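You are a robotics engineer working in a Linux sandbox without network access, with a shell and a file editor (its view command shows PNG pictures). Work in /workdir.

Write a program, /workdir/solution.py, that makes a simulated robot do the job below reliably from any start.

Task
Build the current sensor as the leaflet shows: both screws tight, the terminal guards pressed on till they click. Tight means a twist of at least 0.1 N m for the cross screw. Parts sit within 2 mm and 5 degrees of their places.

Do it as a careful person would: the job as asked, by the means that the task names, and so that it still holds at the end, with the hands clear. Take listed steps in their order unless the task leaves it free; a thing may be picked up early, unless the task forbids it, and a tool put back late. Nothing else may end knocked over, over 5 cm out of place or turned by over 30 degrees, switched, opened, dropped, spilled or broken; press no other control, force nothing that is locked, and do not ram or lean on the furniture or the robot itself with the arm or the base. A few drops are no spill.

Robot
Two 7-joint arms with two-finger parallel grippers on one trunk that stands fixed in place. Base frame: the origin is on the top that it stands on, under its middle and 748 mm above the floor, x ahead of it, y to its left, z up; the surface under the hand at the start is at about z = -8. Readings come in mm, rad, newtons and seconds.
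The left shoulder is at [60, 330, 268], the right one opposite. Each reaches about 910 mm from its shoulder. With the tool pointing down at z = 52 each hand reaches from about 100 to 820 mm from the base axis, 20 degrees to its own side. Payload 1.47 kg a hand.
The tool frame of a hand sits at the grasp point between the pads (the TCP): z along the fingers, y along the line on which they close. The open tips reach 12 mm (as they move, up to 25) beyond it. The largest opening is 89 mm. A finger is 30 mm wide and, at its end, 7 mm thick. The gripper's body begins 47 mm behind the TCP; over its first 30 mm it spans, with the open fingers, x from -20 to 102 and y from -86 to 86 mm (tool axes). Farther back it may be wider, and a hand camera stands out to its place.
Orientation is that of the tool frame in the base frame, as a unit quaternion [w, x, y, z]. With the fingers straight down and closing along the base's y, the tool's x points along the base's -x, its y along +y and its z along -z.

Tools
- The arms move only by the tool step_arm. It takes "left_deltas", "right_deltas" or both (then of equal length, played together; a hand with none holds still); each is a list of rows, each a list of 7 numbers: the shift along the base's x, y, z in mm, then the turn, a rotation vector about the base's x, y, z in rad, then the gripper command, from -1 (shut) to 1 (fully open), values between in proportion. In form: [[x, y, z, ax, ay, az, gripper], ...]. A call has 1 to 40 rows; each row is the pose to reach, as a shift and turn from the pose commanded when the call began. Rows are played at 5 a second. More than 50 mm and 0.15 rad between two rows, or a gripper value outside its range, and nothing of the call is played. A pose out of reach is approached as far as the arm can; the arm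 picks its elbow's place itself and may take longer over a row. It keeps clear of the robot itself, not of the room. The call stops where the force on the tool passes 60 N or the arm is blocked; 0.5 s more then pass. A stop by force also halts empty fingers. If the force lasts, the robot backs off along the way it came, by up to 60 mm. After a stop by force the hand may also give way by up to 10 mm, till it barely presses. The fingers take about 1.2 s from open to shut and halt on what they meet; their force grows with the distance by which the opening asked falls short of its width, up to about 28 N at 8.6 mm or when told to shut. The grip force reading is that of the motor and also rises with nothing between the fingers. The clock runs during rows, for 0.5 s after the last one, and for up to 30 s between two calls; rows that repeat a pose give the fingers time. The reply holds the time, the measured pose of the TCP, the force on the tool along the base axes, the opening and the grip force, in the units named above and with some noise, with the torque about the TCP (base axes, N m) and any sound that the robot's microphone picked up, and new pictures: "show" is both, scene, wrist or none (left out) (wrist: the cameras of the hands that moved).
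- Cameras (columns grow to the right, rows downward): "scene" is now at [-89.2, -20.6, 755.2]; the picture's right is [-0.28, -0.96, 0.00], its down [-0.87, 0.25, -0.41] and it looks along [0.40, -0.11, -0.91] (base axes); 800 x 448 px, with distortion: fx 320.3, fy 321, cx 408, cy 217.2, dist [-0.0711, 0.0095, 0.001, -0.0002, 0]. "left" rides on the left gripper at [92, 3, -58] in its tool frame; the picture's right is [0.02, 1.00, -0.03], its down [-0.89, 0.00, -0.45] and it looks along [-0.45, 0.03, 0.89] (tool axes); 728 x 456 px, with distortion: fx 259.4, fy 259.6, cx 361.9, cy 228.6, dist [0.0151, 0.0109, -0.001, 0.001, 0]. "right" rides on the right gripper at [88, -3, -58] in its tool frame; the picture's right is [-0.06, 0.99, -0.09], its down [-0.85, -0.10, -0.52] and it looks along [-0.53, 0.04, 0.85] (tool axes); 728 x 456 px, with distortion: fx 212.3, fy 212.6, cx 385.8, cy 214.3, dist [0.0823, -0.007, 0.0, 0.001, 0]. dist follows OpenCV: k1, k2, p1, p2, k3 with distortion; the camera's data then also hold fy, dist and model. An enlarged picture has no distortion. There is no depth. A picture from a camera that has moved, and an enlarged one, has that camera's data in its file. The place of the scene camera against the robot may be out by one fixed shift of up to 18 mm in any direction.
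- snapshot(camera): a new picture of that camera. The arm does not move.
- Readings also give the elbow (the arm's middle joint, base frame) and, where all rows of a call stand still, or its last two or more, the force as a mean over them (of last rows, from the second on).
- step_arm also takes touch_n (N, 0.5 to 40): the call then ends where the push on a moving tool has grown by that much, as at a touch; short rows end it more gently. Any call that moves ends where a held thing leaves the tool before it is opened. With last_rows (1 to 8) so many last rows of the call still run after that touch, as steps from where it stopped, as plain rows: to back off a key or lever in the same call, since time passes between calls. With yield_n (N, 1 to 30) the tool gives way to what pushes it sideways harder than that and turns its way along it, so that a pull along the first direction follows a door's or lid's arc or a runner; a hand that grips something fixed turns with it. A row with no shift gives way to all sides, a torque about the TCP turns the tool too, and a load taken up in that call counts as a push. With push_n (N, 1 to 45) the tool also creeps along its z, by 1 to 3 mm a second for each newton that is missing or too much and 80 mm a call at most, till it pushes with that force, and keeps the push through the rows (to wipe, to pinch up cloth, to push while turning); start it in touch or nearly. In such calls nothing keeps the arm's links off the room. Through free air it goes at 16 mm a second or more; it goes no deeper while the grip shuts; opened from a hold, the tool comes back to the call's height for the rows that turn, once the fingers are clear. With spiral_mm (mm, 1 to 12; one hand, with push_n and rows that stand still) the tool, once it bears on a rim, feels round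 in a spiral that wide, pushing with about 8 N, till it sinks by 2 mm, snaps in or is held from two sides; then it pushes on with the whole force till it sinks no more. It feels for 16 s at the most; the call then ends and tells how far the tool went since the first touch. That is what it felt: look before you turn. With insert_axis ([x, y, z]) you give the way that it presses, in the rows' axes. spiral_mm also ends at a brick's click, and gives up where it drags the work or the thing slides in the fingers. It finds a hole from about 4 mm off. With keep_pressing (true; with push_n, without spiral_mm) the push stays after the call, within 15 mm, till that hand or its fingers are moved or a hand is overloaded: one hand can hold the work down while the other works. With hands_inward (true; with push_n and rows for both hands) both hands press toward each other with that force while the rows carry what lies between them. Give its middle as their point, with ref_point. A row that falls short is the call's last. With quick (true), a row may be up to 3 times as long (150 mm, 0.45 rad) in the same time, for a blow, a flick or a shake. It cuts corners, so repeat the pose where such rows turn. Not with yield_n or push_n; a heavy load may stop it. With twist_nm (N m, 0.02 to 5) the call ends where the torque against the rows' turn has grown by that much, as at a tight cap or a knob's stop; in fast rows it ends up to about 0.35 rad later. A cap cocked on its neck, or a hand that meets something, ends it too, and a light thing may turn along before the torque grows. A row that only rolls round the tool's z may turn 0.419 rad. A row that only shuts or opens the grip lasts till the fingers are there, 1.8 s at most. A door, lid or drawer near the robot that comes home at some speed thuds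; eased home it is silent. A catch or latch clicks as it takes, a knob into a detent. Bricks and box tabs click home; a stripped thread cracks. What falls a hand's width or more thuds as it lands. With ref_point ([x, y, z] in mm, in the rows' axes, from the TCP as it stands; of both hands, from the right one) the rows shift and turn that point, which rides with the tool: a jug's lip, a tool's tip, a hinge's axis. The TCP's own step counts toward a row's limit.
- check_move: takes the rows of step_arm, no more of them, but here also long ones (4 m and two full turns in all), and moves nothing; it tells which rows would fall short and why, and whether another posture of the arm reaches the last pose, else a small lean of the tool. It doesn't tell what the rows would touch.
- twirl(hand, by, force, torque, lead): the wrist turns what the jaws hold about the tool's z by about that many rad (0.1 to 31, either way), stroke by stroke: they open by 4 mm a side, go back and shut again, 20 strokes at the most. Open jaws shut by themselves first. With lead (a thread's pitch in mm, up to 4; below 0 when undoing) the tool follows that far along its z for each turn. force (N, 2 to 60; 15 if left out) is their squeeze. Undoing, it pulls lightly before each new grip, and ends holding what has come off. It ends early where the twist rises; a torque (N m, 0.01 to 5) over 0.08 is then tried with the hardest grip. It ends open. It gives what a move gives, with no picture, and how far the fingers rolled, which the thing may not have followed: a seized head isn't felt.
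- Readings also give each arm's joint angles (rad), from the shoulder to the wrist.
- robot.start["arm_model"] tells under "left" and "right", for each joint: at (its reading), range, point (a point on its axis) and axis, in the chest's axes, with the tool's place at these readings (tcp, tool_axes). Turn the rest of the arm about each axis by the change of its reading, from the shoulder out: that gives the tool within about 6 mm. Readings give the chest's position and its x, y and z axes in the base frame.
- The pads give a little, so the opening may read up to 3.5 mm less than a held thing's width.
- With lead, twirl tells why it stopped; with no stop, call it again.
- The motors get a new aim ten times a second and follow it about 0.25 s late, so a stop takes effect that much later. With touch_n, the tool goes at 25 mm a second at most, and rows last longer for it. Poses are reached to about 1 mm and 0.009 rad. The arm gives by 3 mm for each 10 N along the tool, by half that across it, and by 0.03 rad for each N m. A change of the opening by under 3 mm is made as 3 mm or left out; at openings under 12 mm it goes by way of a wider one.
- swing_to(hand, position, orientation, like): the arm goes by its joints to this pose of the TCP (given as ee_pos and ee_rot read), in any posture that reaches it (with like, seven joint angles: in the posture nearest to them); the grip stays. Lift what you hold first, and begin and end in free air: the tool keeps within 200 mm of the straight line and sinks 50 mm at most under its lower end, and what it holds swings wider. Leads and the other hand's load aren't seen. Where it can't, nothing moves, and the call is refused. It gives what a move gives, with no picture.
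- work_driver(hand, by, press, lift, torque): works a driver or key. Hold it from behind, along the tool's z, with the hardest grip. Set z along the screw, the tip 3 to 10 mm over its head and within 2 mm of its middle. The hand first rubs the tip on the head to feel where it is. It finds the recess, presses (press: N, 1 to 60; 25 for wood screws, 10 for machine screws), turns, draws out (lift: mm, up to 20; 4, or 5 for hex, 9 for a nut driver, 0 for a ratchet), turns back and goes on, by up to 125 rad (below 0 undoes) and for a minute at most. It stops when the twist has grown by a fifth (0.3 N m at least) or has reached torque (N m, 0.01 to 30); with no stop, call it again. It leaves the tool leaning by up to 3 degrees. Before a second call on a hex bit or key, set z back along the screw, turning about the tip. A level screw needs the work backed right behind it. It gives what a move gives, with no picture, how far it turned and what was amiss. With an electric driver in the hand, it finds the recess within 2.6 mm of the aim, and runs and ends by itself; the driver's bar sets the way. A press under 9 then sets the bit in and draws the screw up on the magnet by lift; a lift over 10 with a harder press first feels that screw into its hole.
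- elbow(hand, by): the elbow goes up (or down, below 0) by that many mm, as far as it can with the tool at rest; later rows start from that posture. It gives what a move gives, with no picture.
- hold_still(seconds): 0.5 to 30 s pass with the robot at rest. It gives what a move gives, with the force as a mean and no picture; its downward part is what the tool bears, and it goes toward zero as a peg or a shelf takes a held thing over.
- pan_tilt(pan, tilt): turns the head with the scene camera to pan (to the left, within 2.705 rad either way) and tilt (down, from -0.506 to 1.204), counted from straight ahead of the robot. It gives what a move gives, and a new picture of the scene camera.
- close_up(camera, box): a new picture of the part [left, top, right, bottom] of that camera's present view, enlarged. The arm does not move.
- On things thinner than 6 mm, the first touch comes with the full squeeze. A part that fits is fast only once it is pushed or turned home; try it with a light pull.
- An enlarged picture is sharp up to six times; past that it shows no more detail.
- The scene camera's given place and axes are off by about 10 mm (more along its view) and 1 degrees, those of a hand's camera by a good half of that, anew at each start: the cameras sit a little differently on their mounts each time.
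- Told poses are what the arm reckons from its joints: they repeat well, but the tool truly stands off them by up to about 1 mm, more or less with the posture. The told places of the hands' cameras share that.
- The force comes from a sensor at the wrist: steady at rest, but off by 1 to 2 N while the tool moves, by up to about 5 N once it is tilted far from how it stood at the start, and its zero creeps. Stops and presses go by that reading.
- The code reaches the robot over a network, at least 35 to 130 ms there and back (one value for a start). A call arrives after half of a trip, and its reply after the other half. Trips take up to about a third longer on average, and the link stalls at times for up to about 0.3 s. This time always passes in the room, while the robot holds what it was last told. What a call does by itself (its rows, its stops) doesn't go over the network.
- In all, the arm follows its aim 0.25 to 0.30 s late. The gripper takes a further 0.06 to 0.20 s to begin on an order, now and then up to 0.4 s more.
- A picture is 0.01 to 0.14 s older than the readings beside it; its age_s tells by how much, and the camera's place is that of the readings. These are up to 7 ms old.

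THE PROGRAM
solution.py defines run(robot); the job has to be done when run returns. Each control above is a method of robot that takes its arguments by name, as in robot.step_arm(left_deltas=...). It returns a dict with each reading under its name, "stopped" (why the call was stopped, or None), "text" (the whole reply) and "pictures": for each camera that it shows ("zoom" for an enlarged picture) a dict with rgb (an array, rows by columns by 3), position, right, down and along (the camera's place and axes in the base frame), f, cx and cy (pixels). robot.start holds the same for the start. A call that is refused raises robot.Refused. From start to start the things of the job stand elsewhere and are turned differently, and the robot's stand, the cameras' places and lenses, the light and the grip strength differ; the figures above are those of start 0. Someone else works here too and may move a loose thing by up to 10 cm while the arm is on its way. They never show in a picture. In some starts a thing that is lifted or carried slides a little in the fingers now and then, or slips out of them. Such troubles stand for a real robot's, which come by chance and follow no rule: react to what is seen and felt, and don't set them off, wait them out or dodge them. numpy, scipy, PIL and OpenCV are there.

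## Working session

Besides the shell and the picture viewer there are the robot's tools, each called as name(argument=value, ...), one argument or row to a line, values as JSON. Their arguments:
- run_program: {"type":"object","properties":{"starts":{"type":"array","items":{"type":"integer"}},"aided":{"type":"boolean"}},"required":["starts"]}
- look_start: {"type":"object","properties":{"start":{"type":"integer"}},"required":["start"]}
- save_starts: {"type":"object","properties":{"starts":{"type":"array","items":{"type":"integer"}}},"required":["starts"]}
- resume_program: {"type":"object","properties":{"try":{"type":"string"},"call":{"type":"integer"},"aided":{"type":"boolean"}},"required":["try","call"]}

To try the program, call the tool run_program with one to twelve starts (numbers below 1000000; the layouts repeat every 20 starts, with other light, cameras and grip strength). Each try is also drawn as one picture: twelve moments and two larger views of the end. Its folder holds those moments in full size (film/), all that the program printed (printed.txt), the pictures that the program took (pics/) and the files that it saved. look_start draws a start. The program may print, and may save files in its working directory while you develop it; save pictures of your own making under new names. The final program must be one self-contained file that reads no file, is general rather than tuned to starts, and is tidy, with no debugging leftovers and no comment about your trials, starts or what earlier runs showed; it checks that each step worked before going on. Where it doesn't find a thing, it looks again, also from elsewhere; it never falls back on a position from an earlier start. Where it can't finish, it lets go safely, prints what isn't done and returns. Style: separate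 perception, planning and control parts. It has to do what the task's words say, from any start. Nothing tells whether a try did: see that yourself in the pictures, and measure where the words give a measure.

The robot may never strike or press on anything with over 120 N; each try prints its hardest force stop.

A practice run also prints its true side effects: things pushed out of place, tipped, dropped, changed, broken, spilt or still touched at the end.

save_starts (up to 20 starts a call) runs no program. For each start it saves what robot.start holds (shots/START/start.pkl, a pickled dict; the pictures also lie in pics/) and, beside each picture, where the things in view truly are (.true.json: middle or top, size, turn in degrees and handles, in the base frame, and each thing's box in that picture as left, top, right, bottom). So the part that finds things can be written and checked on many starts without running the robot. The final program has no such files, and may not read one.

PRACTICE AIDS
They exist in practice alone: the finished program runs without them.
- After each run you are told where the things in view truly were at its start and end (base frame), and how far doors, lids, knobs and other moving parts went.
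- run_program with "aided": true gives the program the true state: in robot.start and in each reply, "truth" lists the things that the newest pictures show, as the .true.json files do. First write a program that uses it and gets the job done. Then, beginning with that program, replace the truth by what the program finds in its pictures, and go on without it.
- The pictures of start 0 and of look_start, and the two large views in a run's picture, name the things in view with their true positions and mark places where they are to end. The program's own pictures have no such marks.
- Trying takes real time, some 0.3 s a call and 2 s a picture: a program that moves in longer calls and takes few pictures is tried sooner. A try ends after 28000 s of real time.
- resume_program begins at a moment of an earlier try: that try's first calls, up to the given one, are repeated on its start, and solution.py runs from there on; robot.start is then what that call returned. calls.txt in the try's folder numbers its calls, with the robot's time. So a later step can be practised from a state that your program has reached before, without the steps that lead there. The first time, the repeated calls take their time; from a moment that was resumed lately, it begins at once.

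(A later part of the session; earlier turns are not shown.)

```bash
cd /workdir; cat src/50_control.py src/66_drive.py
```

```text
# ----------------------------------------------------------------------------------------------
# Control: arms and cameras
# ----------------------------------------------------------------------------------------------

class Trouble(Exception):
    """A step did not work."""


class Unreachable(Trouble):
    """The arm found no way to a pose."""


class Lost(Trouble):
    """A thing is not where it was thought to be."""

    def __init__(self, thing, how):
        super().__init__(f"the {thing.kind.name} {how}")
        self.thing = thing


class Rig:
    """The robot with its newest readings."""

    def __init__(self, robot, world):
        self.robot, self.reading = robot, robot.start
        self.random = np.random.default_rng(0)
        self.heard = ""
        self.arms = [Arm(self, side, world) for side in ("left", "right")]
        self.scene = Camera(self, "scene", robot.start["pictures"]["scene"])

    def call(self, control, **arguments):
        try:
            reply = getattr(self.robot, control)(**arguments)
        except self.robot.Refused as refusal:
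            raise Unreachable(f"{control} was refused: {refusal}") from refusal
        if "left_ee_pos" in reply:
            self.reading = reply
        self.heard += str(reply.get("heard", ""))
        return reply

    @property
    def planners(self):
        return {arm: arm.lone_planner for arm in self.arms}

    def turn_head(self, pan, tilt_down):
        self.scene.told = told_pose(self.call("pan_tilt", pan=pan, tilt=tilt_down)["pictures"]["scene"])


def told_pose(data):
    axes = Rotation.from_matrix(np.column_stack([data["right"], data["down"], data["along"]]))
    return pose(data["position"], axes.as_matrix())


class Camera:
    """A camera, fixed or on an arm, and the error of its told pose."""

    def __init__(self, rig, name, data, arm=None):
        self.rig, self.name, self.arm = rig, name, arm
        self.lens = Picture(data, np.eye(4), name)
        self.told = inverse(self.carrier) @ told_pose(data)
        self.error = np.eye(4)

    @property
    def carrier(self):
        return self.arm.pose if self.arm else np.eye(4)

    @property
    def mount(self):
        return self.told @ self.error

    def picture(self, data):
        picture = Picture(data, told_pose(data) @ self.error, self.name)
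        picture.screens = [(hand_shape(round(self.arm.gap)), self.arm.pose)] if self.arm else []
        picture.balls = np.vstack([arm.body[:9 if arm is self.arm else None] for arm in self.rig.arms])
        return picture

    def whole(self):
        return self.picture(self.rig.call("snapshot", camera=self.name)["pictures"][self.name])

    def part(self, middle, zoom):
        """An enlarged picture round a pixel of the whole view."""
        half = self.lens.size / 2 / np.clip(zoom, 1, 6)
        middle = np.clip(middle, half, self.lens.size - half)
        box = np.round([*(middle - half), *(middle + half)]).astype(int).tolist()
        return self.picture(self.rig.call("close_up", camera=self.name, box=box)["pictures"]["zoom"])

    def close_up(self, points, margin=0.0):
        """An enlarged picture of these points and of so many mm round them."""
        local = apply(inverse(self.carrier @ self.mount), np.atleast_2d(points))
        pixels = self.lens.pixels(local[:, None] + margin * np.array([EX, -EX, EY, -EY])).reshape(-1, 2)
        pixels = np.clip(pixels, 0, self.lens.size)
        low, high = pixels.min(0), pixels.max(0)
        return self.part((low + high) / 2, (self.lens.size / (high - low + 1)).min())

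    def mosaic(self, points, zoom):
        """One large picture of the area that these points cover, pieced together from enlarged ones."""
        pixels = self.lens.pixels(apply(inverse(self.carrier @ self.mount), points))
        pixels = pixels[self.lens.contains(pixels)]
        tile, low, high = self.lens.size / zoom, pixels.min(0), pixels.max(0)
        counts = np.ceil((high - low + 1) / (0.85 * tile))
        cell = (high - low + 1) / counts
        tiles = [self.part(low + (index + 0.5) * cell, zoom) for index in np.unique((pixels - low) // cell, axis=0)]
        return pieced(tiles, self.whole())


class Arm:
    """One arm with its gripper, its camera and what it holds."""

    def __init__(self, rig, side, world):
        self.rig, self.side, self.world = rig, side, world
        self.camera = Camera(rig, side, rig.reading["pictures"][side], self)
        self._planner = Planner(Chain(rig.reading, side), world)
        self.opening = FULL_GAP
        self.load = self.load_pose = self.hold = None

    def read(self, name):
        return np.array(self.rig.reading[f"{self.side}_{name}"], float)

    @property
    def pose(self):
        return pose(self.read("ee_pos"), Rotation.from_quat(self.read("ee_rot"), scalar_first=True).as_matrix())

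    @property
    def joints(self):
        return self.read("joint angles")

    @property
    def gap(self):
        return float(self.read("finger_gap"))

    @property
    def other(self):
        return next(arm for arm in self.rig.arms if arm is not self)

    @property
    def body(self):
        """The arm and its load as balls."""
        balls = self._planner.body(self.joints)
        if self.load:
            centres = apply(self.pose @ self.load_pose, np.linspace(*self.load.shape.bounds, 6))
            balls = np.vstack([balls, np.column_stack([centres, np.full(6, 30)])])
        return balls

    @property
    def planner(self):
        """The arm's planner for the present opening and load and for where the other arm is."""
        planner = self._planner.holding(self.gap, self.load, self.load_pose)
        planner.other = self.other.body
        return planner

    @property
    def lone_planner(self):
        """The arm's planner for when the other arm is parked."""
        planner, other = self.planner, self.other._planner
        planner.other = other.body(other.home_posture) + (0, 0, 0, 15)
        return planner

    def rows(self, poses, start):
        """The rows for these poses, in the whole steps in which the arm moves."""
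        rows, spin = [], np.zeros(3)
        for T in poses:
            shift, short = difference(start, T)
            shift, short = shift.round(), short * (np.abs(short) > 0.0055)
            spin = min((short + k * 2 * np.pi * unit(short) for k in (0, -1, 1)), key=lambda v, last=spin: norm(v - last))
            rows.append([*shift.tolist(), *spin.tolist(), float(np.clip(2 * self.opening / FULL_GAP - 1, -1, 1))])
        return {f"{self.side}_deltas": rows}

    def play(self, poses, **options):
        """Moves through the poses, one row each; tells why it stopped early, or None."""
        start = self.pose
        for k in range(0, len(poses), 40):
            chunk = poses[k:k + 40]
            stopped = self.rig.call("step_arm", **self.rows(chunk, start), **options)["stopped"]
            self.check_load(stopped)
            if stopped:
                return stopped
            start = chunk[-1]
        return None

    def check_load(self, stopped):
        if self.load and (self.gap < 1.5 or "left the tool" in (stopped or "")):
            thing, self.load = self.load, None
            thing.pose = self.pose @ self.load_pose
            raise Lost(thing, "has slipped out of the fingers")

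    def move(self, target, step=30.0, **options):
        return self.play(blend(self.pose, target, step), **options)

    def shift(self, shift, step=30.0, **options):
        return self.move(shifted(self.pose, shift), step, **options)

    def rest(self, rows=2):
        self.play([self.pose] * rows)

    def grip(self, opening):
        if opening != self.opening:
            self.opening = opening
            self.rest()

    def release(self, spare):
        """Lets go of the load, with the fingers that much wider."""
        thing, self.load = self.load, None
        thing.pose = self.pose @ self.load_pose
        self.grip(max(self.hold.width + spare, 13))

    def reaches(self, poses):
        """Whether the robot itself finds all these poses in reach."""
        thinned = poses[::-1][::len(poses) // 40 + 1][::-1]
        try:
            return "fall short" not in self.rig.call("check_move", **self.rows(thinned, self.pose))["text"]
        except Unreachable:
            return False

    def ways(self, target, ahead):
        """The ways to the target that the arm can go from its posture, each with its strain from there on; best first."""
        planner = self.planner
        paths = [(planner.follow(self.joints, way + ahead), way) for way in planner.routes(self.pose, target)]
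        return sorted(((planner.strain(path[len(way) - 1:]).max(), way) for path, way in paths if path is not None),
                      key=lambda option: option[0] + 0.05 * len(option[1]))

    def travel(self, target, onward=()):
        """Goes through free air to the target, in a posture that also reaches the onward poses."""
        planner = self.planner
        ahead = [T for a, b in zip([target, *onward], onward) for T in blend(a, b, 50, 0.25)]
        postures, strains = planner.postures([target, *ahead])
        bearable = np.inf if self.load else min(strains, default=np.inf) + 1.5
        for strain, way in self.ways(target, ahead):
            if strain < bearable + 3 * (len(way) < 8) and self.reaches(way + ahead):
                return self.pass_through(way)
        for posture in postures[np.argsort(strains + 0.2 * np.abs(postures - self.joints).sum(1))][:3]:
            try:
                self.swing_above(target, posture)
            except Unreachable:
                continue
            way = blend(self.pose, target)
            if self.reaches(way + ahead):
                return self.pass_through(way)
        planner.setbacks.append((planner.HOPELESS, [*onward, target][0]))
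        raise Unreachable(f"the {self.side} arm finds no way to {target[:3, 3].round()}")

    def pass_through(self, way):
        """Plays a planned way; a load is carried gently."""
        if self.load:
            way = [T for a, b in zip([self.pose, *way], way) for T in blend(a, b, 24, 0.146)]
        stopped = self.play(way)
        shift, spin = difference(self.pose, way[-1])
        if stopped or norm(shift) > 6 or norm(spin) > 0.05:
            self._planner.setbacks.append((3, way[-1]))
            raise Unreachable(f"the {self.side} arm did not get through: {stopped}")

    def airy(self, T, posture):
        """The way up from a pose to where the hand has room to swing, and the posture there."""
        planner, way = self.planner, [T]
        while planner.hand_room(way[-1])[0] < 70 and len(way) < 8 and way[-1][2, 3] < 400:
            path = planner.follow(posture, [shifted(way[-1], 25 * EZ)])
            if path is None or np.diff(planner.hand_room([way[-1], shifted(way[-1], 25 * EZ)]))[0] < -1:
                break
            way, posture = way + [shifted(way[-1], 25 * EZ)], path[0]
        return way, posture

    def swing_above(self, target, posture):
        """Changes the posture by the joints and ends above the target."""
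        way, _ = self.airy(self.pose, self.joints)
        if len(way) > 1:
            self.pass_through(way[1:])
        stations = self.planner.swings(self.joints, self.airy(target, posture)[1], self.rig.random)
        if stations is None:
            raise Unreachable(f"the {self.side} arm has no room to change its posture")
        for q in stations:
            self.swing(q)

    def swing(self, posture):
        """Goes to a posture by the joints; where that is refused, leads the tool along the same way."""
        count = int(np.abs(posture - self.joints).max() / 0.1) + 2
        way = self._planner.chain.forward(np.linspace(self.joints, posture, count))[0]
        quaternion = Rotation.from_matrix(way[-1, :3, :3]).as_quat(scalar_first=True)
        try:
            stopped = self.rig.call("swing_to", hand=self.side, position=way[-1, :3, 3].tolist(),
                                    orientation=quaternion.tolist(), like=posture.tolist())["stopped"]
        except Unreachable:
            way = [T for a, b in zip([self.pose, *way[1:]], way[1:]) for T in blend(a, b)]
            if not self.reaches(way):
                raise
            stopped = self.play(way)
            log('swing by rows', posture, self.joints)  # DEV
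        self.check_load(stopped)
        if stopped:
            raise Trouble(f"the {self.side} arm was stopped: {stopped}")

    def park(self):
        """Takes the arm up and aside, out of the other's way and out of the scene camera's view."""
        home = self._planner.home
        if norm(self.pose[:2, 3] - home[:2, 3]) > 10 or self.pose[2, 3] < home[2, 3] - 10:
            try:
                self.swing_above(home, self._planner.home_posture)
            except Unreachable:
                self.travel(home)

    def view(self, point, yaw, slant, distance):
        """The tool pose from which the camera looks at the point: from the side yaw, slant off the vertical."""
        mount = self.camera.mount
        T = tool_down((0, 0, 0), yaw, np.arctan2(-mount[0, 2], mount[2, 2]) - slant)
        return shifted(T, point + distance * rot(EZ * yaw) @ rot(EY * slant) @ EZ - T[:3, :3] @ mount[:3, 3])
# ----------------------------------------------------------------------------------------------
# The job: tightening the screws with the screwdriver
# ----------------------------------------------------------------------------------------------

TWIST, STROKE = 0.22, 2.6


def holds_from_behind(arm):
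    return arm.load is not None and arm.load.kind is DRIVER and abs(arm.hold.tool[2, 2]) > 0.9


def hand_over(giver):
    """Passes the screwdriver to the other hand: from a hold across it to one from behind, or back."""
    taker, driver, scale = giver.other, giver.load, giver.world.scale
    back = holds_from_behind(giver)
    side = (giver if back else taker).planner.side
    hold = nose_holds(scale)[0] if back else rear_hold(scale, side)
    plan = Plan(taker, driver, hold, hold.width + 18)
    taker.park()
    giver.travel(meeting_pose(side) @ inverse(giver.load_pose))
    taker.grip(plan.opening)
    taker.travel(backed(meeting_pose(side) @ hold.tool, 100))
    for _ in range(3):
        measure_load(giver, [taker.camera])
        shift, spin = difference(driver.pose, meeting_pose(side))
        if norm(shift) < 6 and norm(spin) < 0.06:
            break
        giver.move(meeting_pose(side) @ inverse(giver.load_pose), touch_n=5)
        driver.pose = giver.pose @ giver.load_pose
    grasp(plan)
    giver.release(18)
    giver.move(backed(giver.pose, 100))
    giver.park()


def watching_pose(helper, point, world):
    """An easy pose from which the helper's camera sees the point from the side, askew to the base; and that side."""
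    planner = helper.lone_planner
    yaws = heading(world.base.pose) + np.add.outer(np.arange(4) * QUARTER, (0.55, 1.0)).ravel()
    views = [(helper.view(point, yaw, 1.05, 250), yaw) for yaw in yaws if np.sin(yaw) * planner.side > 0.55]
    return min(views, key=lambda view: planner.effort(view[0], 0) + 99 * (planner.hand_room(view[0])[0] < 15))


def held_tip(arm):
    """The point of the held screwdriver in the tool frame."""
    return apply(arm.load_pose, arm.load.shape.bounds[0, 2] * EZ)


def measure_tip(arm, screw, world):
    """Finds tip and screw with both hands' cameras; gives the way from the tip to the head, and the head's height."""
    arm.rest(1)
    guess, head = apply(arm.pose, held_tip(arm)), apply(screw.pose, HEAD_HEIGHT * EZ)
    pictures = [arm.other.camera.close_up([head, guess + 15 * EZ], 20), arm.camera.close_up([head, guess + 50 * EZ], 16)]
    tip = find_tip(pictures, guess, arm.pose, world.scale)
    seen, height = find_screw(pictures, screw, world, tip.pose)
    way = apply(seen.pose, HEAD_HEIGHT * world.scale * EZ) - tip.pose[:3, 3]
    keep(pictures, 'tip', fit=seen.pose, kind='screw', more=[('tip', tip.pose)])  # DEV
    log('tip', round(tip.support, 2), (inverse(arm.pose) @ tip.pose)[:3, 3], 'screw', round(seen.support, 2), round(height, 1), 'way', way)  # DEV
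    if min(tip.support, seen.support) < 0.35:
        raise Trouble("the tip of the screwdriver is not to be seen at the screw")
    point = apply(inverse(arm.pose), tip.pose[:3, 3])
    arm.load_pose = turn(np.cross(unit(held_tip(arm)), unit(point))) @ arm.load_pose
    arm.load_pose = shifted(arm.load_pose, point - held_tip(arm))
    screw.pose = seen.pose
    return way, height


def stroke(arm, screw, world):
    """Sets the bit into the screw's head and turns it once under pressure; tells whether the screw is tight."""
    for _ in range(4):
        way, _ = measure_tip(arm, screw, world)
        if norm(way[:2]) < 0.9 and way[2] > -7:
            break
        arm.shift(way + 4.5 * EZ, touch_n=3)
    arm.shift(-12 * EZ, touch_n=3)
    angles = [0, 0, 0, 0, *np.linspace(0, STROKE, 30), STROKE - 0.08, STROKE - 0.08]
    poses = [swung(arm.pose, apply(arm.pose, held_tip(arm)), -angle * EZ) for angle in angles]
    if "torque" not in (arm.play(poses, push_n=10, twist_nm=TWIST) or ""):
        return False
    arm.shift(6 * EZ)
    way, height = measure_tip(arm, screw, world)
    return norm(way[:2]) < 3.5 and height < 2.5


def drive(arm, screw, world):
    """Turns a screw with the screwdriver till it is tight, while the other hand's camera watches."""
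    def above(height, angle=0.0):
        place = screw.pose[:3, 3] + (HEAD_HEIGHT + height + norm(held_tip(arm))) * EZ
        return tool_down(place, yaw - angle) @ turn(np.cross(unit(held_tip(arm)), EZ))

    helper = arm.other
    helper.park()
    view, yaw = watching_pose(helper, screw.pose[:3, 3], world)
    yaw -= min((-QUARTER, QUARTER), key=lambda angle: arm.planner.effort(above(0, angle + STROKE / 2), 35))
    arm.travel(above(35), [above(0), above(0, STROKE)])
    arm.rest(1)
    measure_base(arm, world)
    helper.grip(FULL_GAP)
    helper.travel(view)
    for _ in range(10):
        creep(arm, above(0), (20, 14), touch=3.0)
        screw.tight = stroke(arm, screw, world)
        arm.shift(28 * EZ, 12)
        if screw.tight:
            return
    raise Trouble("a screw does not get tight")


def tighten_screws(rig, world):
    log('===== tighten', 'call', SPY[0].n, 'real', round(time.time() - SPY[0].t0)); save_state(rig, world, SPY[0].n)  # DEV
    slack = [screw for screw in world.fitted(SCREW) if not screw.tight]
    if slack:
        giver = fetch(rig, world, DRIVER, plan_handing).arm
        hand_over(giver)
        for screw in slack:
            drive(giver.other, screw, world)


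def return_driver(rig, world):
    """Makes sure that the screwdriver lies where it was taken from."""
    survey(rig, world)
    driver, home = locate(rig, world, DRIVER)[0], Thing(DRIVER, world.shape(DRIVER), world.homes[DRIVER])
    log('driver off by', driver.centre - home.centre, bearing(driver) - bearing(home))  # DEV
    if norm(driver.centre - home.centre) > 25 or abs(wrap(bearing(driver) - bearing(home))) > 0.25:
        lay_down(fetch(rig, world, DRIVER, plan_returning).arm, world, home.pose)
```

```bash
cd /workdir; cat src/26_recognise.py src/22_colour.py src/28_track.py
```

```text
def pattern_middle(kind, shape):
    return (0, 0, 52) if kind is DRIVER else shape.bounds.mean(0)


def resting_pose(kind, shape, rest, place, yaw):
    """The pose of a thing that lies in this way at a place on the table."""
    height, spin = rest
    T = pose(rotation=rot(EZ * yaw) @ rot(spin))
    corners = apply(T, np.vstack(shape.corners))
    middle = apply(T, pattern_middle(kind, shape))
    return shifted(T, place - (middle[0], middle[1], corners[:, 2].min() - height))


def swivelled(picture, shape, T, angle, reach, blur):
    """The best match of a shape that may be turned by up to this angle about the vertical and shifted by reach."""
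    middle, spread = apply(T, shape.bounds.mean(0)), picture.spread(T[:3, 3], blur)
    return max((best_shift(picture, shape, swung(T, middle, spin * EZ), reach, spread=spread)
                for spin in np.linspace(-angle, angle, 5)), key=first)


def unrolled(kind, T):
    """For a round thing, the same pose with its y level."""
    return T @ turn(np.arctan2(-T[2, 1], -T[2, 0]) * EZ) if kind.round else T


def bearing(thing):
    """The yaw of a lying thing, counted from its usual rest."""
    return heading(unrolled(thing.kind, thing.pose) @ inverse(thing.kind.rest))


def levelled(kind, shape, T, table):
    """The nearest pose in which the thing lies flat on the table."""
    T = unrolled(kind, T)
    ups = [-EZ, kind.rest[2, :3]] if kind.round else AXES
    up = T[:3, :3] @ max(ups, key=lambda v: v @ T[2, :3])
    T = swung(T, apply(T, shape.bounds.mean(0)), unit(np.cross(up, EZ)) * np.arccos(min(up[2], 1)))
    return shifted(T, EZ * (table - apply(T, np.vstack(shape.corners))[:, 2].min()))


def flattened(kind, shape, T, table, eye):
    """The pose flat on the table that looks like T from eye; None if T lies clearly higher."""
    flat = levelled(kind, shape, T, table)
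    drops = (apply(unrolled(kind, T), shape.box) - apply(flat, shape.box))[:, 2]
    ray = flat[:3, 3] - eye
    return shifted(flat, -ray * (1, 1, 0) * drops.mean() / ray[2]) if drops.max() < 3 else None


def best_fit(pictures, kind, world, pixel, yaw, rests, screens, reach):
    """Tries the ways in which a thing could lie at a pixel of the first picture."""
    shape, picture = world.shape(kind), pictures[0]
    period = np.pi if len(kind.symmetries) > 1 and rests is kind.rests else 2 * np.pi
    stride = np.pi / 12 if kind.small else 0.05
    if kind.small:
        yaws = yaw + np.arange(0, period, stride)
    else:
        yaws = [yaw + flip + spin for flip in np.arange(0, period, np.pi) for spin in (-stride, 0, stride)]
    spread = picture.spread(picture.at_height(pixel, world.table), 1.3)
    guesses = []
    for rest, angle in itertools.product(rests, yaws):
        T = resting_pose(kind, shape, rest, world.table * EZ, angle)
        place = picture.at_height(pixel, apply(T, shape.bounds.mean(0))[2])
        guesses.append(best_shift(picture, shape, shifted(T, place * (1, 1, 0)), reach, spread=spread))
    guesses = [swivelled(picture, shape, T, 0.4 * stride, 2, 0.5) for _, T in best_of(guesses, 5)]
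    free = len(rests) > 1
    sigma = (4, 4, 3 if free else 1, *[0.05 if free else 0.01] * 2, 0.2)
    fit = max((fit_pose(pictures, shape, T, sigma, 1.5 if kind.small else 2.5, screens) for _, T in best_of(guesses, 3)),
              key=lambda f: f.support)
    fit.pose = unrolled(kind, fit.pose)
    return fit


def examine(pictures, kind, world, spot, others, reach=8):
    """The thing of this kind that best explains the pictures at a spot (a pose on the table)."""
    shape = world.shape(kind)
    radius = norm(np.ptp(shape.bounds, axis=0)) / 2
    crops = [p.cropped(spot[None, :3, 3], (1.6 if kind is DRIVER else 1.1) * radius + reach + 8) for p in pictures]
    screens = [t.screen for t in others if norm(t.centre - spot[:3, 3]) < t.radius + radius
               and (t.kind is None or kind.small and not t.kind.small)]
    pixel = crops[0].project(spot[:3, 3])
    fit = best_fit(crops, kind, world, pixel, heading(spot), kind.rests, screens, reach)
    thing = Thing(kind, shape, fit.pose, fit.support)
    if thing.trust < CERTAIN and kind.odd_rests:
        fit = best_fit(crops, kind, world, pixel, heading(spot), kind.odd_rests, screens, reach)
        if fit.support - ODD_REST_DOUBT > thing.trust:
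            thing = Thing(kind, shape, fit.pose, fit.support - ODD_REST_DOUBT)
    flat = flattened(kind, shape, thing.pose, world.table, crops[0].eye)
    sunk, ray = max(world.table - apply(thing.pose, np.vstack(shape.corners))[:, 2].min(), 0), crops[0].eye - thing.centre
    thing.pose = shifted(thing.pose, sunk * ray / ray[2]) if flat is None else flat
    return thing


def in_sight(picture, point):
    """Whether the camera sees a point past the hands, the arms and the mast."""
    ray = np.linspace(point, picture.eye, 40)[1:-8]
    gaps = cdist(ray, picture.balls[:, :3]) - picture.balls[:, 3]
    free = min(gaps.min(initial=1), mast_distance(ray[ray[:, 2] < 500]).min(initial=1), column_distance(ray).min())
    return free > 0 and unscreened(picture, point[None])[0] and picture.colours(point).any()


def share_in_view(picture, thing):
    points = apply(thing.pose, thing.shape.points[::3])
    return np.mean(unscreened(picture, points) & picture.colours(points).any(1))


def covered(points, thing, eye):
    """The share of the points that lie within the thing's outline as seen from eye."""
    back = inverse(thing.pose)
    return thing.shape.hides(apply(back, eye + 2 * (points - eye)), apply(back, eye), 1.5).mean()


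def without_doubles(things, eye):
    """Of things that claim the same patch of a picture, keeps the likelier."""
    kept = []
    for thing in sorted(things, key=lambda t: t.trust + 0.1 * (not t.kind.small), reverse=True):
        rivals = [t for t in kept if thing.trust < CERTAIN or t.kind.colour == thing.kind.colour]
        if all(covered(apply(thing.pose, thing.shape.points[::3]), t, eye) < 0.55 for t in rivals):
            kept.append(thing)
    return kept


def recognise(view, world, kinds=KINDS):
    """The loose things that a plan view shows."""
    picture, found = view.picture, []
    view.blank(world.fixture, world.base, *world.fitted())
    for kind in kinds:
        yaws = np.arange(0, np.pi, np.pi / (2 if kind.small else 36))
        tries = 12
        for score, spot in view.peaks(kind.pattern, yaws, world.scale if kind.sized else 1.0, 0.35, 10, 60):
            if not tries or sum(t.kind is kind and t.trust > PLAIN for t in found + world.fitted()) >= kind.count:
                break
            point = spot[None, :3, 3]
            sure = [t for t in found if t.trust > (SURE if t.kind.colour != kind.colour or t.kind is kind else CERTAIN)]
            taken = any(covered(point, t, picture.eye) for t in sure if kind.small or t.kind.colour == kind.colour)
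            if not taken and world.is_open(point[0]) and in_sight(picture, point[0]):
                tries -= 1
                thing = examine([picture], kind, world, spot, [world.fixture, world.base, *sure])
                thing.note = score, thing.trust  # DEV
                thing.trust *= min(score + 0.35, 1) * min(share_in_view(picture, thing) + 0.2, 1)
                found.append(thing)
    return without_doubles([thing for thing in found if thing.trust > LIKELY], picture.eye)


def find_backdrop(view, world):
    """Makes out where the bare mat ends behind the fixture."""
    ys = Backdrop.Y[Backdrop.Y >= Backdrop.NEAREST]
    points = apply(world.fixture.pose, np.reshape(box_corners(Backdrop.X, ys, [-PLATE_THICKNESS]), (-1, len(ys), 3)))
    cells = (view.picture.at_height(view.picture.project(points), view.z) - view.points[0, 0])[..., :2] / view.step
    inside = ((cells > 0) & (cells < view.shown.shape[::-1])).all(-1)
    taken = (lookup(np.where(view.shown, view.maps["other"], 1), cells) > 0.5) | ~inside
    taken = np.pad(ndimage.binary_fill_holes(taken), ((0, 0), (0, 9)), constant_values=True)
    bulky = ndimage.binary_dilation(ndimage.binary_opening(taken, np.ones((8, 8))), iterations=4, mask=taken)
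    first_cell = bulky.argmax(1)
    blue = np.pad(lookup(view.maps["blue"], cells), ((0, 0), (0, 20)))
    bins = np.take_along_axis(blue, first_cell[:, None] + np.arange(6), 1).mean(1) > 0.3
    return Backdrop(ys[0] + (first_cell - 0.5) * Backdrop.STEP, bins)
# ----------------------------------------------------------------------------------------------
# Perception: finding things by their colour and outline
# ----------------------------------------------------------------------------------------------

def ramp(values, low, high):
    return np.clip((values - low) / (high - low), 0, 1)


class PlanView:
    """A picture laid out on a level plane, with a map (0 to 1) for each kind of colour."""

    def __init__(self, picture, low, high, z, step):
        self.picture, self.z, self.step = picture, z, step
        xs, ys = (np.arange(a, b, step) for a, b in zip(low, high))
        self.points = np.stack([*np.meshgrid(xs, ys), np.full((len(ys), len(xs)), z)], -1)
        pixels = picture.project(self.points)
        self.rgb = lookup(cv2.blur(picture.rgb, (3, 3)), pixels).astype(np.float32)
        self.shown = picture.contains(pixels) & self.rgb.any(2)
        r, g, b = np.moveaxis(self.rgb, 2, 0)
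        greenness = (g - r) / (g + r + 20)
        self.mat = self.mat_colour(self.shown & (greenness > 0.1) & (g > 0.85 * b))
        mat_r, mat_g, _ = np.moveaxis(self.mat, 2, 0)
        green = ramp(greenness * (mat_g + mat_r + 20) / np.maximum(mat_g - mat_r, 5), 0.35, 0.75)
        blue = ramp((b - g) / (b + g + 20), 0.06, 0.2) * ramp((b - r) / (b + r + 20), 0.1, 0.25)
        warm = ramp((r - b) / (r + b + 20), 0.14, 0.28) * ramp((r - g) / (r + g + 20), 0.0, 0.04)
        grey = (1 - green) * (1 - blue) * (1 - warm)
        ratios = np.log((self.rgb + 12) / (self.mat + 12))
        tint = np.hypot(ratios[..., 0] - ratios[..., 1], ratios[..., 2] - ratios[..., 1])
        value = self.rgb.max(2) / mat_g
        maps = dict(blue=blue, warm=warm, grey=grey, light=grey * ramp(value, 0.65, 0.95),
                    dark=ramp(value, 0.8, 0.55) * (1 - blue) * (1 - warm),
                    other=ramp(np.hypot(tint, 0.6 * ratios[..., 1]), 0.1, 0.28))
        unlike = ramp(np.hypot(tint, 0.8 * ratios[..., 1]), 0.08, 0.22)
        maps["laminate"] = unlike * ramp(greenness, 0.05, 0.12) * (1 - blue) * ramp(value, 1.2, 1.0)
        self.maps = {name: (values * self.shown).astype(np.float32) for name, values in maps.items()}

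    def mat_colour(self, greenish):
        """The colour that the bare mat has at each place, with its shadows and its sheen."""
        typical = np.median(self.rgb[greenish], 0) if greenish.any() else np.array([60, 150, 110], np.float32)
        ratios = np.log((self.rgb + 12) / (typical + 12))
        bare = greenish & (np.abs(ratios[..., 2] - ratios[..., 1]) < 0.14) & (ratios[..., 1] > -0.9)
        size = np.maximum(np.array(bare.shape[::-1]) * self.step // 8, 2).astype(int).tolist()
        sums = cv2.resize(np.dstack([self.rgb, np.ones_like(bare)]) * bare[..., None], size, interpolation=cv2.INTER_AREA)
        sums = cv2.GaussianBlur(sums, (0, 0), 3.5) + 0.01 * np.append(typical, 1)
        return cv2.resize((sums[..., :3] / sums[..., 3:]).astype(np.float32), bare.shape[::-1])

    def blank(self, *things):
        """Takes what these things cover out of the colour maps."""
        for thing in things:
            for corners in thing.shape.corners:
                rays = apply(thing.pose, corners) - self.picture.eye
                shadow = self.picture.eye + rays * (self.z - self.picture.eye[2]) / np.minimum(rays[:, 2:], -1)
                cells = cv2.convexHull(np.round((shadow - self.points[0, 0])[:, :2] / self.step).astype(np.int32))
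                for values in self.maps.values():
                    cv2.fillConvexPoly(values, cells, 0)

    def matches(self, pattern, yaws, scale=1.0):
        """For each place the best score of the pattern, and its yaw."""
        n = int(max(np.hypot(*outer) for _, _, outer, _ in pattern) * scale / self.step) + 1
        xs, ys = np.meshgrid(*[np.arange(-n, n + 1) * self.step / scale] * 2)
        best, best_yaw = np.full(self.shown.shape, -9.0), np.zeros(self.shown.shape)
        for yaw in yaws:
            u, v = np.abs(xs * np.cos(yaw) + ys * np.sin(yaw)), np.abs(ys * np.cos(yaw) - xs * np.sin(yaw))
            kernels = {}
            for colour, weight, *sizes in pattern:
                outer, inner = (ramp(np.minimum(a - u, b - v) / self.step, -0.5, 0.5) * (a > 0) for a, b in sizes)
                frame = np.maximum(outer - inner, 0)
                kernels[colour] = kernels.get(colour, 0) + weight * frame / frame.sum()
            score = sum(cv2.filter2D(self.maps[c], -1, k, borderType=cv2.BORDER_CONSTANT) for c, k in kernels.items())
            best_yaw[score > best] = yaw
            best = np.maximum(best, score)
        return best, best_yaw

    def peaks(self, pattern, yaws, scale, least, apart, count):
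        """The best places of a pattern, as scores and poses."""
        score, yaw = self.matches(pattern, yaws, scale)
        tops = (score == ndimage.maximum_filter(score, int(2 * apart / self.step) | 1)) & (score > least)
        cells = sorted(map(tuple, np.argwhere(tops)), key=lambda cell: -score[cell])[:count]
        return [(float(score[cell]), pose(self.points[cell], rot(EZ * yaw[cell]))) for cell in cells]
def screens_round(world, thing):
    return [t.screen for t in world.near(thing.centre, thing.radius + 25, [thing])]


def find_again(picture, thing, reach):
    """Looks for a resting thing within reach of its last pose, turned as it was."""
    crop = picture.cropped(apply(thing.pose, thing.shape.box), reach + 6)
    _, T = best_shift(crop, thing.shape, thing.pose, reach, spread=crop.spread(thing.centre, 1.3))
    _, T = swivelled(crop, thing.shape, T, 1.5 / thing.radius, 2, 0.5)
    lean = 0.04 if tilt(thing.pose) > 0.03 or len(thing.kind.rests) > 1 else 0.005
    return fit_pose([crop], thing.shape, T, (4, 4, 50 * lean, lean, lean, 0.1), 1.5 if thing.kind.small else 2.5)


def intrusion(thing, T, world):
    """How deep the thing would stick in the table or in other things at this pose."""
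    points = apply(T, np.vstack([thing.shape.points, [corners.mean(0) for corners in thing.shape.corners]]))
    sure = [t for t in world.near(points.mean(0), thing.radius, [thing]) if t.trust > SURE]
    return max(0, world.table - points[:, 2].min(), *(-t.shape.distance(apply(inverse(t.pose), points)).min() for t in sure))


def fit_resting(pictures, thing, T, world):
    """The exact pose of a resting thing near pose T; it lies flat on the table unless the pictures tell otherwise."""
    screens = screens_round(world, thing)
    fit = fit_pose(pictures, thing.shape, T, (3, 3, 3, 0.1, 0.1, 0.1), 1.8, screens)
    flat = flattened(thing.kind, thing.shape, fit.pose, world.table, pictures[0].eye)
    if flat is not None:
        lying = fit_pose(pictures, thing.shape, flat, (3, 3, 0.3, 0, 0, 0.1), 1.1, screens)
        lying.merit += 0.05
        fit = likeliest([fit, lying])
    fit.pose = unrolled(thing.kind, fit.pose)
    fit.merit -= 0.15 * np.clip(intrusion(thing, fit.pose, world) - 1.2, 0, 3)
    return fit


def find_on_table(pictures, thing, world):
    """Finds a thing that lies on the table near its last pose, on whichever face."""
    kind = thing.kind
    fits = [fit_resting(pictures, thing, best_place(pictures, thing.shape, thing.pose, 8, 4)[1], world)]
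    pixel = pictures[0].project(apply(thing.pose, pattern_middle(kind, thing.shape)))
    for rests in (kind.rests, *([rest] for rest in kind.odd_rests)):
        T = best_fit(pictures[:1], kind, world, pixel, bearing(thing), rests, screens_round(world, thing), 13).pose
        fits.append(fit_resting(pictures, thing, T, world))
        fits[-1].merit += 0.02 * (rests is kind.rests)
    return likeliest(fits)


def find_anyhow(pictures, thing, world, reach):
    """Finds a thing that lies in any way, also tipped or on other things, within reach of its last place."""
    random, kind, shape = np.random.default_rng(0), thing.kind, thing.shape
    rests, guesses = [*kind.rests, *kind.odd_rests], []
    heights = (8, 45) if world.on_fixture(thing.centre) else (0, 14)
    for _ in range(2000):
        yaw = random.uniform(0, 2 * np.pi) if kind.small else np.pi * random.integers(2) + random.normal(0, reach / 100)
        lean = rot(random.normal(0, random.uniform(0, min(16 / thing.radius, 0.5)), 3) * (1, 1, 0))
        rest = 0, rotvec(lean @ rot(rests[random.integers(len(rests))][1]))
        T = resting_pose(kind, shape, rest, (world.table + random.uniform(*heights)) * EZ, bearing(thing) + yaw)
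        middle = apply(T, shape.bounds.mean(0))
        T = shifted(T, pictures[0].at_height(pictures[0].project(thing.centre), middle[2]) - middle)
        guesses.append(best_shift(pictures[0], shape, T, reach, spread=pictures[0].spread(thing.centre, 2)))

    def rated(T, depth):
        score, T = best_place(pictures, shape, T, 3, depth)
        return score - 0.03 * np.clip(intrusion(thing, T, world) - 1.5, 0, 3), T

    def jolted(T, size):
        return rated(swung(T, apply(T, shape.bounds.mean(0)), T[:3, :3] @ random.normal(0, size / girths)), 5)

    girths = np.sqrt(thing.radius ** 2 - np.ptp(shape.bounds, axis=0) ** 2 / 4)
    guesses = [rated(T, 15) for _, T in [(1, thing.pose), *best_of(guesses, 150)]]
    for count, size in ((40, 2.5), (24, 1.8), (14, 1.2), (8, 0.8)):
        guesses = best_of(guesses, count)
        for _ in range(8):
            guesses = [max(guess, jolted(guess[1], size), key=first) for guess in guesses]
    return likeliest(fit_resting(pictures, thing, T, world) for _, T in guesses)


def find_resting(pictures, thing, world, reach):
    """Finds a resting thing in close pictures from several places."""
    fit = find_on_table(pictures, thing, world)
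    if fit.support < 0.82 or world.on_fixture(thing.centre):
        fit.merit += 0.03
        other = find_anyhow(pictures, thing, world, reach)
        log('anyhow', *[(round(f.support, 2), round(f.merit, 2), f.pose[:3, 3], round(np.degrees(tilt(f.pose)))) for f in (fit, other)])  # DEV
        fit = likeliest([fit, other])
    return fit


def find_in_hand(pictures, thing, tool):
    """The pose of a thing between the pads, where it can slide and swivel."""
    frame = tool @ pose((0, 0, 20))
    spin = 0.1 if thing.kind in (BOARD, SCREW) else 0.01
    snug = (0.1, 0.2, 0.1, 0.003, 0.003, spin) if thing.kind.small else (0.3, 0.3, 0.3, 0.005, 0.01, spin)
    fit = fit_pose(pictures, thing.shape, thing.pose, snug, 1.0, frame=frame)
    if fit.support > 0.72:
        return fit
    spreads, guesses = [p.spread(thing.centre, 1) for p in pictures], []
    downward = unit(tool[2, 1] * tool[:3, 1] - EZ)
    slides = np.vstack([np.outer(np.arange(-1, 13), way) for way in [tool[:3, 2], downward][:1 + (tool[2, 2] > -0.95)]])
    swivels = np.arange(-10, 11) * min(0.05, 2 / thing.radius)
    for slide, swivel, twist in itertools.product(slides, swivels, np.arange(-2, 3) * 0.025 if thing.kind is BOARD else [0]):
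        T = shifted(frame @ turn((0, swivel, twist)) @ inverse(frame) @ thing.pose, slide)
        guesses.append((sum(best_shift(p, thing.shape, T, 0, spread=s)[0] for p, s in zip(pictures, spreads)), T))
    slid = max((fit_pose(pictures, thing.shape, T, (0.5, 0.3, 1, 0.005, 0.05, spin), 1.5, frame=frame)
                for _, T in best_of(guesses, 4)), key=lambda f: f.support)
    log('slid?', fit.support, slid.support)  # DEV
    return slid if slid.support > np.clip(0.78, fit.support + 0.07, fit.support + 0.2) else fit


def find_base_again(picture, world):
    """The pose of the base, which has some play in the fixture; a hood that sits on it counts with it."""
    base, height = world.base, world.base_home[2, 3]
    shape, screens = base.shape, screens_round(world, base)
    for hood in world.fitted(HOOD):
        if hood.secured:
            shape, screens = shape.joined(hood.shape, hood.seat[:3, 3]), [s for s in screens if s[0] is not hood.shape]

    def refined(T):
        fit = fit_pose([picture], shape, T, (2, 2, 0.3, 0.002, 0.002, 0.02), 1.5, screens)
        if abs(fit.pose[2, 3] - height) < 1.3:
            return fit
        return fit_pose([picture], shape, shifted(T, (height - T[2, 3]) * EZ), (2, 2, 0, 0, 0, 0.02), 1.5, screens)

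    fits = [refined(base.pose)]
    if fits[0].support < 0.62:
        spread = picture.spread(base.centre, 1)
        fits.append(refined(max((best_shift(picture, shape, base.pose @ turn(spin * EZ), 10, screens, spread)
                                 for spin in np.linspace(-0.07, 0.07, 11)), key=first)[1]))
    return max(fits, key=lambda fit: fit.support)


def triangulate(pictures, shape, guess, anchor, reach, screens=()):
    """Finds a round shape that points at anchor, near a guessed point: in one picture, then along that ray in the other."""
    def pointing(point):
        return pose(point, rot(np.cross(EZ, unit(anchor - point))))

    spreads = [p.spread(guess, 0.6) for p in pictures]
    point = best_shift(pictures[0], shape, pointing(guess), reach, screens, spreads[0])[1][:3, 3]
    ray = unit(point - pictures[0].eye)
    guesses = [pointing(point + ray * (depth + (guess - point) @ ray)) for depth in np.arange(-reach, reach, 0.5)]
    T = max(guesses, key=lambda T: best_shift(pictures[1], shape, T, 0, spread=spreads[1])[0] - 0.01 * norm(T[:3, 3] - guess))
    return fit_pose(pictures, shape, T, (1, 1, 1, 0.02, 0.02, 0), 1.2, screens, pose(T[:3, 3]))


def screw_hole(screw, world):
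    return apply(world.base.pose, (*screw.seat[:2, 3], HOOD_TOP * world.scale))


def find_standing_screw(pictures, screw, world):
    """Fits a screw that stands in its hole; also gives the height of its head over the hood."""
    hole = screw_hole(screw, world)
    fit = max((fit_pose(pictures, screw.shape, pose(hole + height * EZ), (1, 1, 1, 0.02, 0.02, 0), 1.5,
                        screens_round(world, screw)) for height in range(7)), key=lambda f: f.support)
    return fit, fit.pose[2, 3] - hole[2]


def find_screw(pictures, screw, world, tip):
    """Fits a screw under the screwdriver's tip; also gives the height of its head over the hood."""
    hole, screens = screw_hole(screw, world), [t.screen for t in world.fitted(HOOD)] + [(tip_shape(), tip)]
    fit = max((triangulate(pictures, screw.shape, hole + height * EZ, hole + 1e4 * EZ, 9, screens)
               for height in (0, 4)), key=lambda f: f.support)
    return fit, fit.pose[2, 3] - hole[2]


def find_tip(pictures, guess, tool, scale):
    """Fits the shaft of the held screwdriver, which may have slid or swivelled between the pads."""
    return triangulate(pictures, tip_shape().scaled(scale), guess, tool[:3, 3], 22)
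```

```bash
cd /workdir; grep -n "def tip_reach" -A60 src/16_models.py; sed -n 1,200p src/42_ways.py
```

```text
165:def tip_reach(gap):
166-    """How far the fingertips reach beyond the TCP at this opening."""
167-    return np.sqrt(55.0 ** 2 - (gap / 2 - 9.0) ** 2) - 30.0
168-
169-
170-def fingers_shape():
171-    """The pads and plates of the fully open fingers, in the tool frame."""
172-    s = Shape(1.0)
173-    for k, (face, half, end, radius) in itertools.product(SIGNS, ((44.7, 14.8, 10.45, 2.9), (51.72, 16.07, 11.86, 4.2))):
174-        arc = [(half - radius * (1 - np.cos(a)), end - radius * (1 - np.sin(a))) for a in np.linspace(0, np.pi / 2, 4)]
175-        outline = [(half, -18), *arc, *[(-x, z) for x, z in arc[::-1]], (-half, -18)]
176-        front, back = ([(x, k * y, z) for x, z in outline] for y in (face, 46.4))
177-        s.solid(front + back)
178-        for a, b in [*zip(front, front[1:]), (front[3], back[3])]:
179-            s.line(a, b)
180-    return s
181-
182-
183-def box_corners(x, y, z):
184-    return list(itertools.product(x, y, z))
185-
186-
187-def hand_boxes(gap):
188-    """The gripper as boxes in the tool frame: finger plates, their backs, links, body and camera."""
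189-    tip, boxes = tip_reach(gap), []
190-    for x, y, z in (((-16, 16), (0, 7), (tip - 40, tip)), ((-8, 8), (7, 13.5), (tip - 40, tip - 8)),
191-                    ((-15, 15), (1, 34), (-50, tip - 41))):
192-        boxes += [(x, sorted(k * (gap / 2 + v) for v in y), z) for k in SIGNS]
193-    width = 62 + 0.27 * gap
194-    return boxes + [((-22, 22), (-54, 54), (-80, -47)), ((-10, 10), (-width, width), (-90, -40)),
195-                    ((-40, 40), (-50, 50), (-165, -80)), ((66, 104), (-20, 20), (-96, -56))]
196-
197-
198-@functools.lru_cache(None)
199-def hand_shape(gap):
200-    s = Shape(fringe=0.7)
201-    s.gap = gap  # DEV
202-    for box in hand_boxes(gap):
203-        s.solid(box_corners(*box))
204-    return s
LIFT = 30.0


def backed(tool, distance):
    return tool @ pose((0, 0, -distance))


def surface_points(box, spacing):
    axes = [np.linspace(a, b, int(np.ceil((b - a) / spacing)) + 1) for a, b in box]
    grid = np.array(box_corners(*axes))
    low, high = np.transpose(box)
    return grid[((grid == low) | (grid == high)).any(1)]


@functools.lru_cache(None)
def hand_points(gap, spacing=34.0):
    return np.vstack([surface_points(box, spacing) for box in hand_boxes(gap)])


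def carried(poses, points):
    """The points, given in the tool frame, for each of the tool poses."""
    poses = np.reshape(poses, (-1, 4, 4))
    return points @ poses[:, :3, :3].transpose(0, 2, 1) + poses[:, None, :3, 3]


def blend(start, end, step=40.0, spin=0.14, extra_turn=0.0):
    """Poses in even steps from start (left out) to end; extra_turn is added to the turn about the vertical."""
    w, *_, z = Rotation.from_matrix(end[:3, :3] @ start[:3, :3].T).as_quat(scalar_first=True)
    twist = wrap(2 * np.arctan2(z, w))
    lean = rotvec(rot(-twist * EZ) @ end[:3, :3] @ start[:3, :3].T)
    twist += extra_turn
    shift = end[:3, 3] - start[:3, 3]
    count = int(max(norm(shift) / step, np.hypot(twist, norm(lean)) / spin)) + 1
    return [pose(start[:3, 3] + f * shift, rot(f * twist * EZ) @ rot(f * lean) @ start[:3, :3])
            for f in np.arange(1, count + 1) / count]


class Planner:
    """Finds postures and free ways for one arm."""

    EASY = np.array([0.7, -0.2, -0.3, 2.2, -0.1, 1.0, 0.0])
    WEIGHTS = np.array([0.25, 0.3, 0.25, 0.1, 0.2, 0.1, 0.06])
    SEEDS = np.array([(q1, -0.3, q3, 2.4, q5, q6, q7) for q1, q3 in ((-0.6, 0), (0.6, 0), (1.8, 0), (1.5, -1), (0, 1))
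                      for q5, q6 in ((0, 1), (1.6, 1.2), (-1.6, 1.2), (0, -0.7), (2.9, -0.7), (-2.9, -0.7))
                      for q7 in (-1.6, 1.6)])
    RADII = np.array([70, 68, 62, 66, 66, 54, 48, 46, 46, 46, 58, 46, 44, 42])
    MARGIN, HOPELESS = 12.0, 9.0
    PARKED = np.array([1.3, -0.9, -1.1, 2.3, -0.7, 1.5, 0.6])

    def __init__(self, chain, world):
        self.chain, self.world = chain, world
        self.side = int(np.sign(chain.shoulder[1]))
        self.hand = hand_points(FULL_GAP)
        self.skip = ()
        self.other = np.zeros((0, 4))
        self.home = tool_down((310, 410 * self.side, 320), 0.0)
        self.home_posture = chain.solve(self.home, self.PARKED)[0][0]
        self.setbacks = []

    def holding(self, gap, thing=None, T=None):
        """The planner for a hand that is this far open and holds a thing at pose T."""
        planner = copy.copy(self)
        planner.hand, planner.skip = hand_points(round(gap)), (thing,)
        if thing:
            planner.hand = np.vstack([planner.hand, apply(T, surface_points(thing.shape.bounds.T, 15))])
        return planner

    def links(self, q):
        """Tool poses and the centres of balls that cover the links."""
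        T, points, axes = self.chain.forward(q)
        shoulder, top, elbow, wrist, flange = (points[:, i] for i in (1, 2, 3, 4, 6))
        forearm = axes[:, 4] * np.sign(((wrist - elbow) * axes[:, 4]).sum(1, keepdims=True))
        balls = [shoulder + f * (top - shoulder) for f in (0, 0.3, 0.6, 0.85)] + [elbow]
        balls += [wrist - d * forearm for d in (280, 225, 170, 115, 60, 0)]
        return T, np.stack(balls + [flange - d * T[:, :3, 2] for d in (105, 60, 15)], 1)

    def body(self, q):
        """The whole arm in one posture as balls (centre, radius), for the other arm to keep clear of."""
        T, balls = self.links(q)
        hand = np.array([(0, 0, -110, 62), (0, 45, -45, 48), (0, -45, -45, 48), (0, 0, 0, 50), (80, 0, -80, 42)])
        return np.vstack([np.column_stack([balls[0], self.RADII]),
                          np.column_stack([apply(T[0], hand[:, :3]), hand[:, 3]])])

    def from_other(self, points):
        gaps = cdist(points.reshape(-1, 3), self.other[:, :3]) - self.other[:, 3]
        return gaps.min(1, initial=1e3).reshape(points.shape[:-1])

    def arm_room(self, q):
        """For each posture, the least distance of the links from the room, the other arm and the own hand."""
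        T, balls = self.links(q)
        outer = np.min([self.world.room_distance(balls), balls[..., 2] - self.world.table - 35,
                        self.from_other(balls), column_distance(balls, [-self.side])], 0) - self.RADII
        wrist = column_distance(balls[:, 7:], [self.side]) - self.RADII[7:] + 6
        hand = carried(T, self.hand[::3])
        own = np.linalg.norm(hand[:, :, None] - balls[:, None, :9], axis=3) - self.RADII[:9]
        return np.min([outer.min(1), wrist.min(1), own.min((1, 2))], 0)

    def hand_room(self, poses):
        """For each tool pose, the least distance of the hand and its load from anything else."""
        points = carried(poses, self.hand)
        return np.minimum(self.world.distance(points, self.skip), self.from_other(points)).min(1)

    def strain(self, q):
        """How awkward postures are."""
        spare = np.minimum(q - self.chain.low, self.chain.high - q)
        return ((q - self.EASY) ** 2 * self.WEIGHTS + 3 * np.maximum(1 - spare / 0.4, 0) ** 2).sum(-1)

    def postures(self, poses):
        """Postures for the first pose from which the tool gets through the others, and their strains; best first."""
        q, there = self.chain.solve(poses[-1], self.SEEDS)
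        q, strain = q[there], np.zeros(there.sum())
        for T in poses[::-1]:
            if len(q):
                before, (q, there) = q, self.chain.solve(T, q, 8)
                there &= (self.arm_room(q) > 4) & (np.abs(q - before).max(1) < 1.1)
                q, strain = q[there], np.maximum(strain, self.strain(q))[there]
        order = np.argsort(strain)
        return q[order], strain[order]

    def effort(self, tool, distance):
        """How awkward it is to come down to this pose; poses at which the arm had trouble count for more."""
        gaps = [(weight, *difference(tool, T)) for weight, T in self.setbacks]
        troubles = sum(weight if norm(spin) < 0.3 else 0.5 for weight, shift, spin in gaps if norm(shift) < 25)
        if troubles >= self.HOPELESS or self.from_other(carried(shifted(tool, distance * EZ), self.hand)).min() < 0:
            return np.inf
        return min(self.postures([shifted(tool, distance * EZ), tool])[1], default=np.inf) + troubles

    def carriage(self, start, end):
        """The easiest way of a load between two tool poses that needs no change of posture: its strain and its poses."""
        ways = [[start, *way[::2], way[-1], end] for way in self.routes(backed(start, LIFT), shifted(end, 35 * EZ))]
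        return min(((min(self.postures(way)[1], default=np.inf) + 0.06 * len(way), way) for way in ways),
                   key=first, default=(np.inf, []))

    def follow(self, q, poses):
        """The postures in which the arm passes the poses, or None if it can't."""
        path = [q]
        for T in poses:
            solved, there = self.chain.solve(T, path[-1], 6, 0.03)
            if not there[0] or np.abs(solved[0] - path[-1]).max() > 0.6:
                return None
            path.append(solved[0])
        room = self.arm_room(path)
        return np.array(path[1:]) if room.min() > min(2, room[0] - 2) else None

    def routes(self, start, end):
        """Free ways of the tool, each up, across and down, the low and direct ones first."""
        ends = np.array([start, end])
        need = np.minimum(self.hand_room(ends) - 1, self.MARGIN)
        heights = carried(ends, self.hand)[..., 2].min(1) - self.world.table
        twist = wrap(heading(end @ inverse(start)))
        levels = (0, 25, 36, 48, 60, 72, 85, 110, 160, 230)[2 * (norm(end[:2, 3] - start[:2, 3]) > 90):]
        for extra_turn in (0, -2 * np.pi * np.sign(twist)):
            for detour in (None, (300, 150 * self.side)):
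                for level in levels:
                    up, over = (shifted(T, EZ * max(level - h, 0)) for T, h in zip(ends, heights))
                    across = blend(up, over, 20 if detour else 40, 0.07 if detour else 0.14, extra_turn)
                    if detour:
                        bow = np.append(detour - (up[:2, 3] + over[:2, 3]) / 2, 0)
                        across = [shifted(T, bow * np.sin(np.pi * k / len(across))) for k, T in enumerate(across, 1)]
                    way = [start, *blend(start, up), *across, *blend(over, end)]
                    fine = np.array([T for a, b in zip(way, way[1:]) for T in blend(a, b, 14, 0.1)])
                    away = np.linalg.norm(fine[:, None, :3, 3] - ends[:, :3, 3], axis=2)
                    if (self.hand_room(fine) > np.minimum((need + 0.1 * np.maximum(away - 30, 0)).min(1),
                                                          self.MARGIN)).all():
                        yield [T for a, b in zip(way, way[1:]) for T in blend(a, b, 45, 0.145)]
                        break

    def swing_is_free(self, a, b, need):
        """Whether the straight way between two postures is free and keeps close to the tool's straight line."""
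        q = np.linspace(a, b, int(np.abs(b - a).max() / 0.08) + 3)
        T = self.chain.forward(q)[0]
        places = T[:, :3, 3]
        stray = cdist(places, np.linspace(places[0], places[-1], 20)).min(1).max()
        if stray > 160 or places[:, 2].min() < min(places[[0, -1], 2]) - 35:
            return False
        room = self.arm_room(q)
        return room.min() > min(8, room[0] - 1, room[-1] - 1) and self.hand_room(T).min() > need

    def swings(self, start, goal, random):
        """Postures that lead from start to goal by straight ways of the joints, or None."""
        need = min(2 * self.MARGIN, *self.hand_room(self.chain.forward([start, goal])[0]) - 3)
        trees = [[start]], [[goal]]
        if self.swing_is_free(start, goal, need):
            return [goal]
        for k in range(250):
            middle = start + random.uniform(0, 1, 7) * (goal - start)
            middle += random.uniform(0, 0.6) * (self.EASY - middle) + random.normal(0, 0.25 + k / 400, 7)
            middle = np.clip(middle, self.chain.low + 0.15, self.chain.high - 0.15)
            if self.arm_room(middle)[0] < 20 or self.hand_room(self.chain.forward(middle)[0])[0] < 50:
                continue
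            links = []
            for tree in trees:
                nearest = sorted(tree, key=lambda path: len(path) + norm(path[-1] - middle))[:3]
                link = next((path for path in nearest if self.swing_is_free(path[-1], middle, need)), None)
                if link:
                    links.append(link)
                    tree.append(link + [middle])
            if len(links) == 2:
                return links[0][1:] + [middle] + links[1][::-1]
        return None
```

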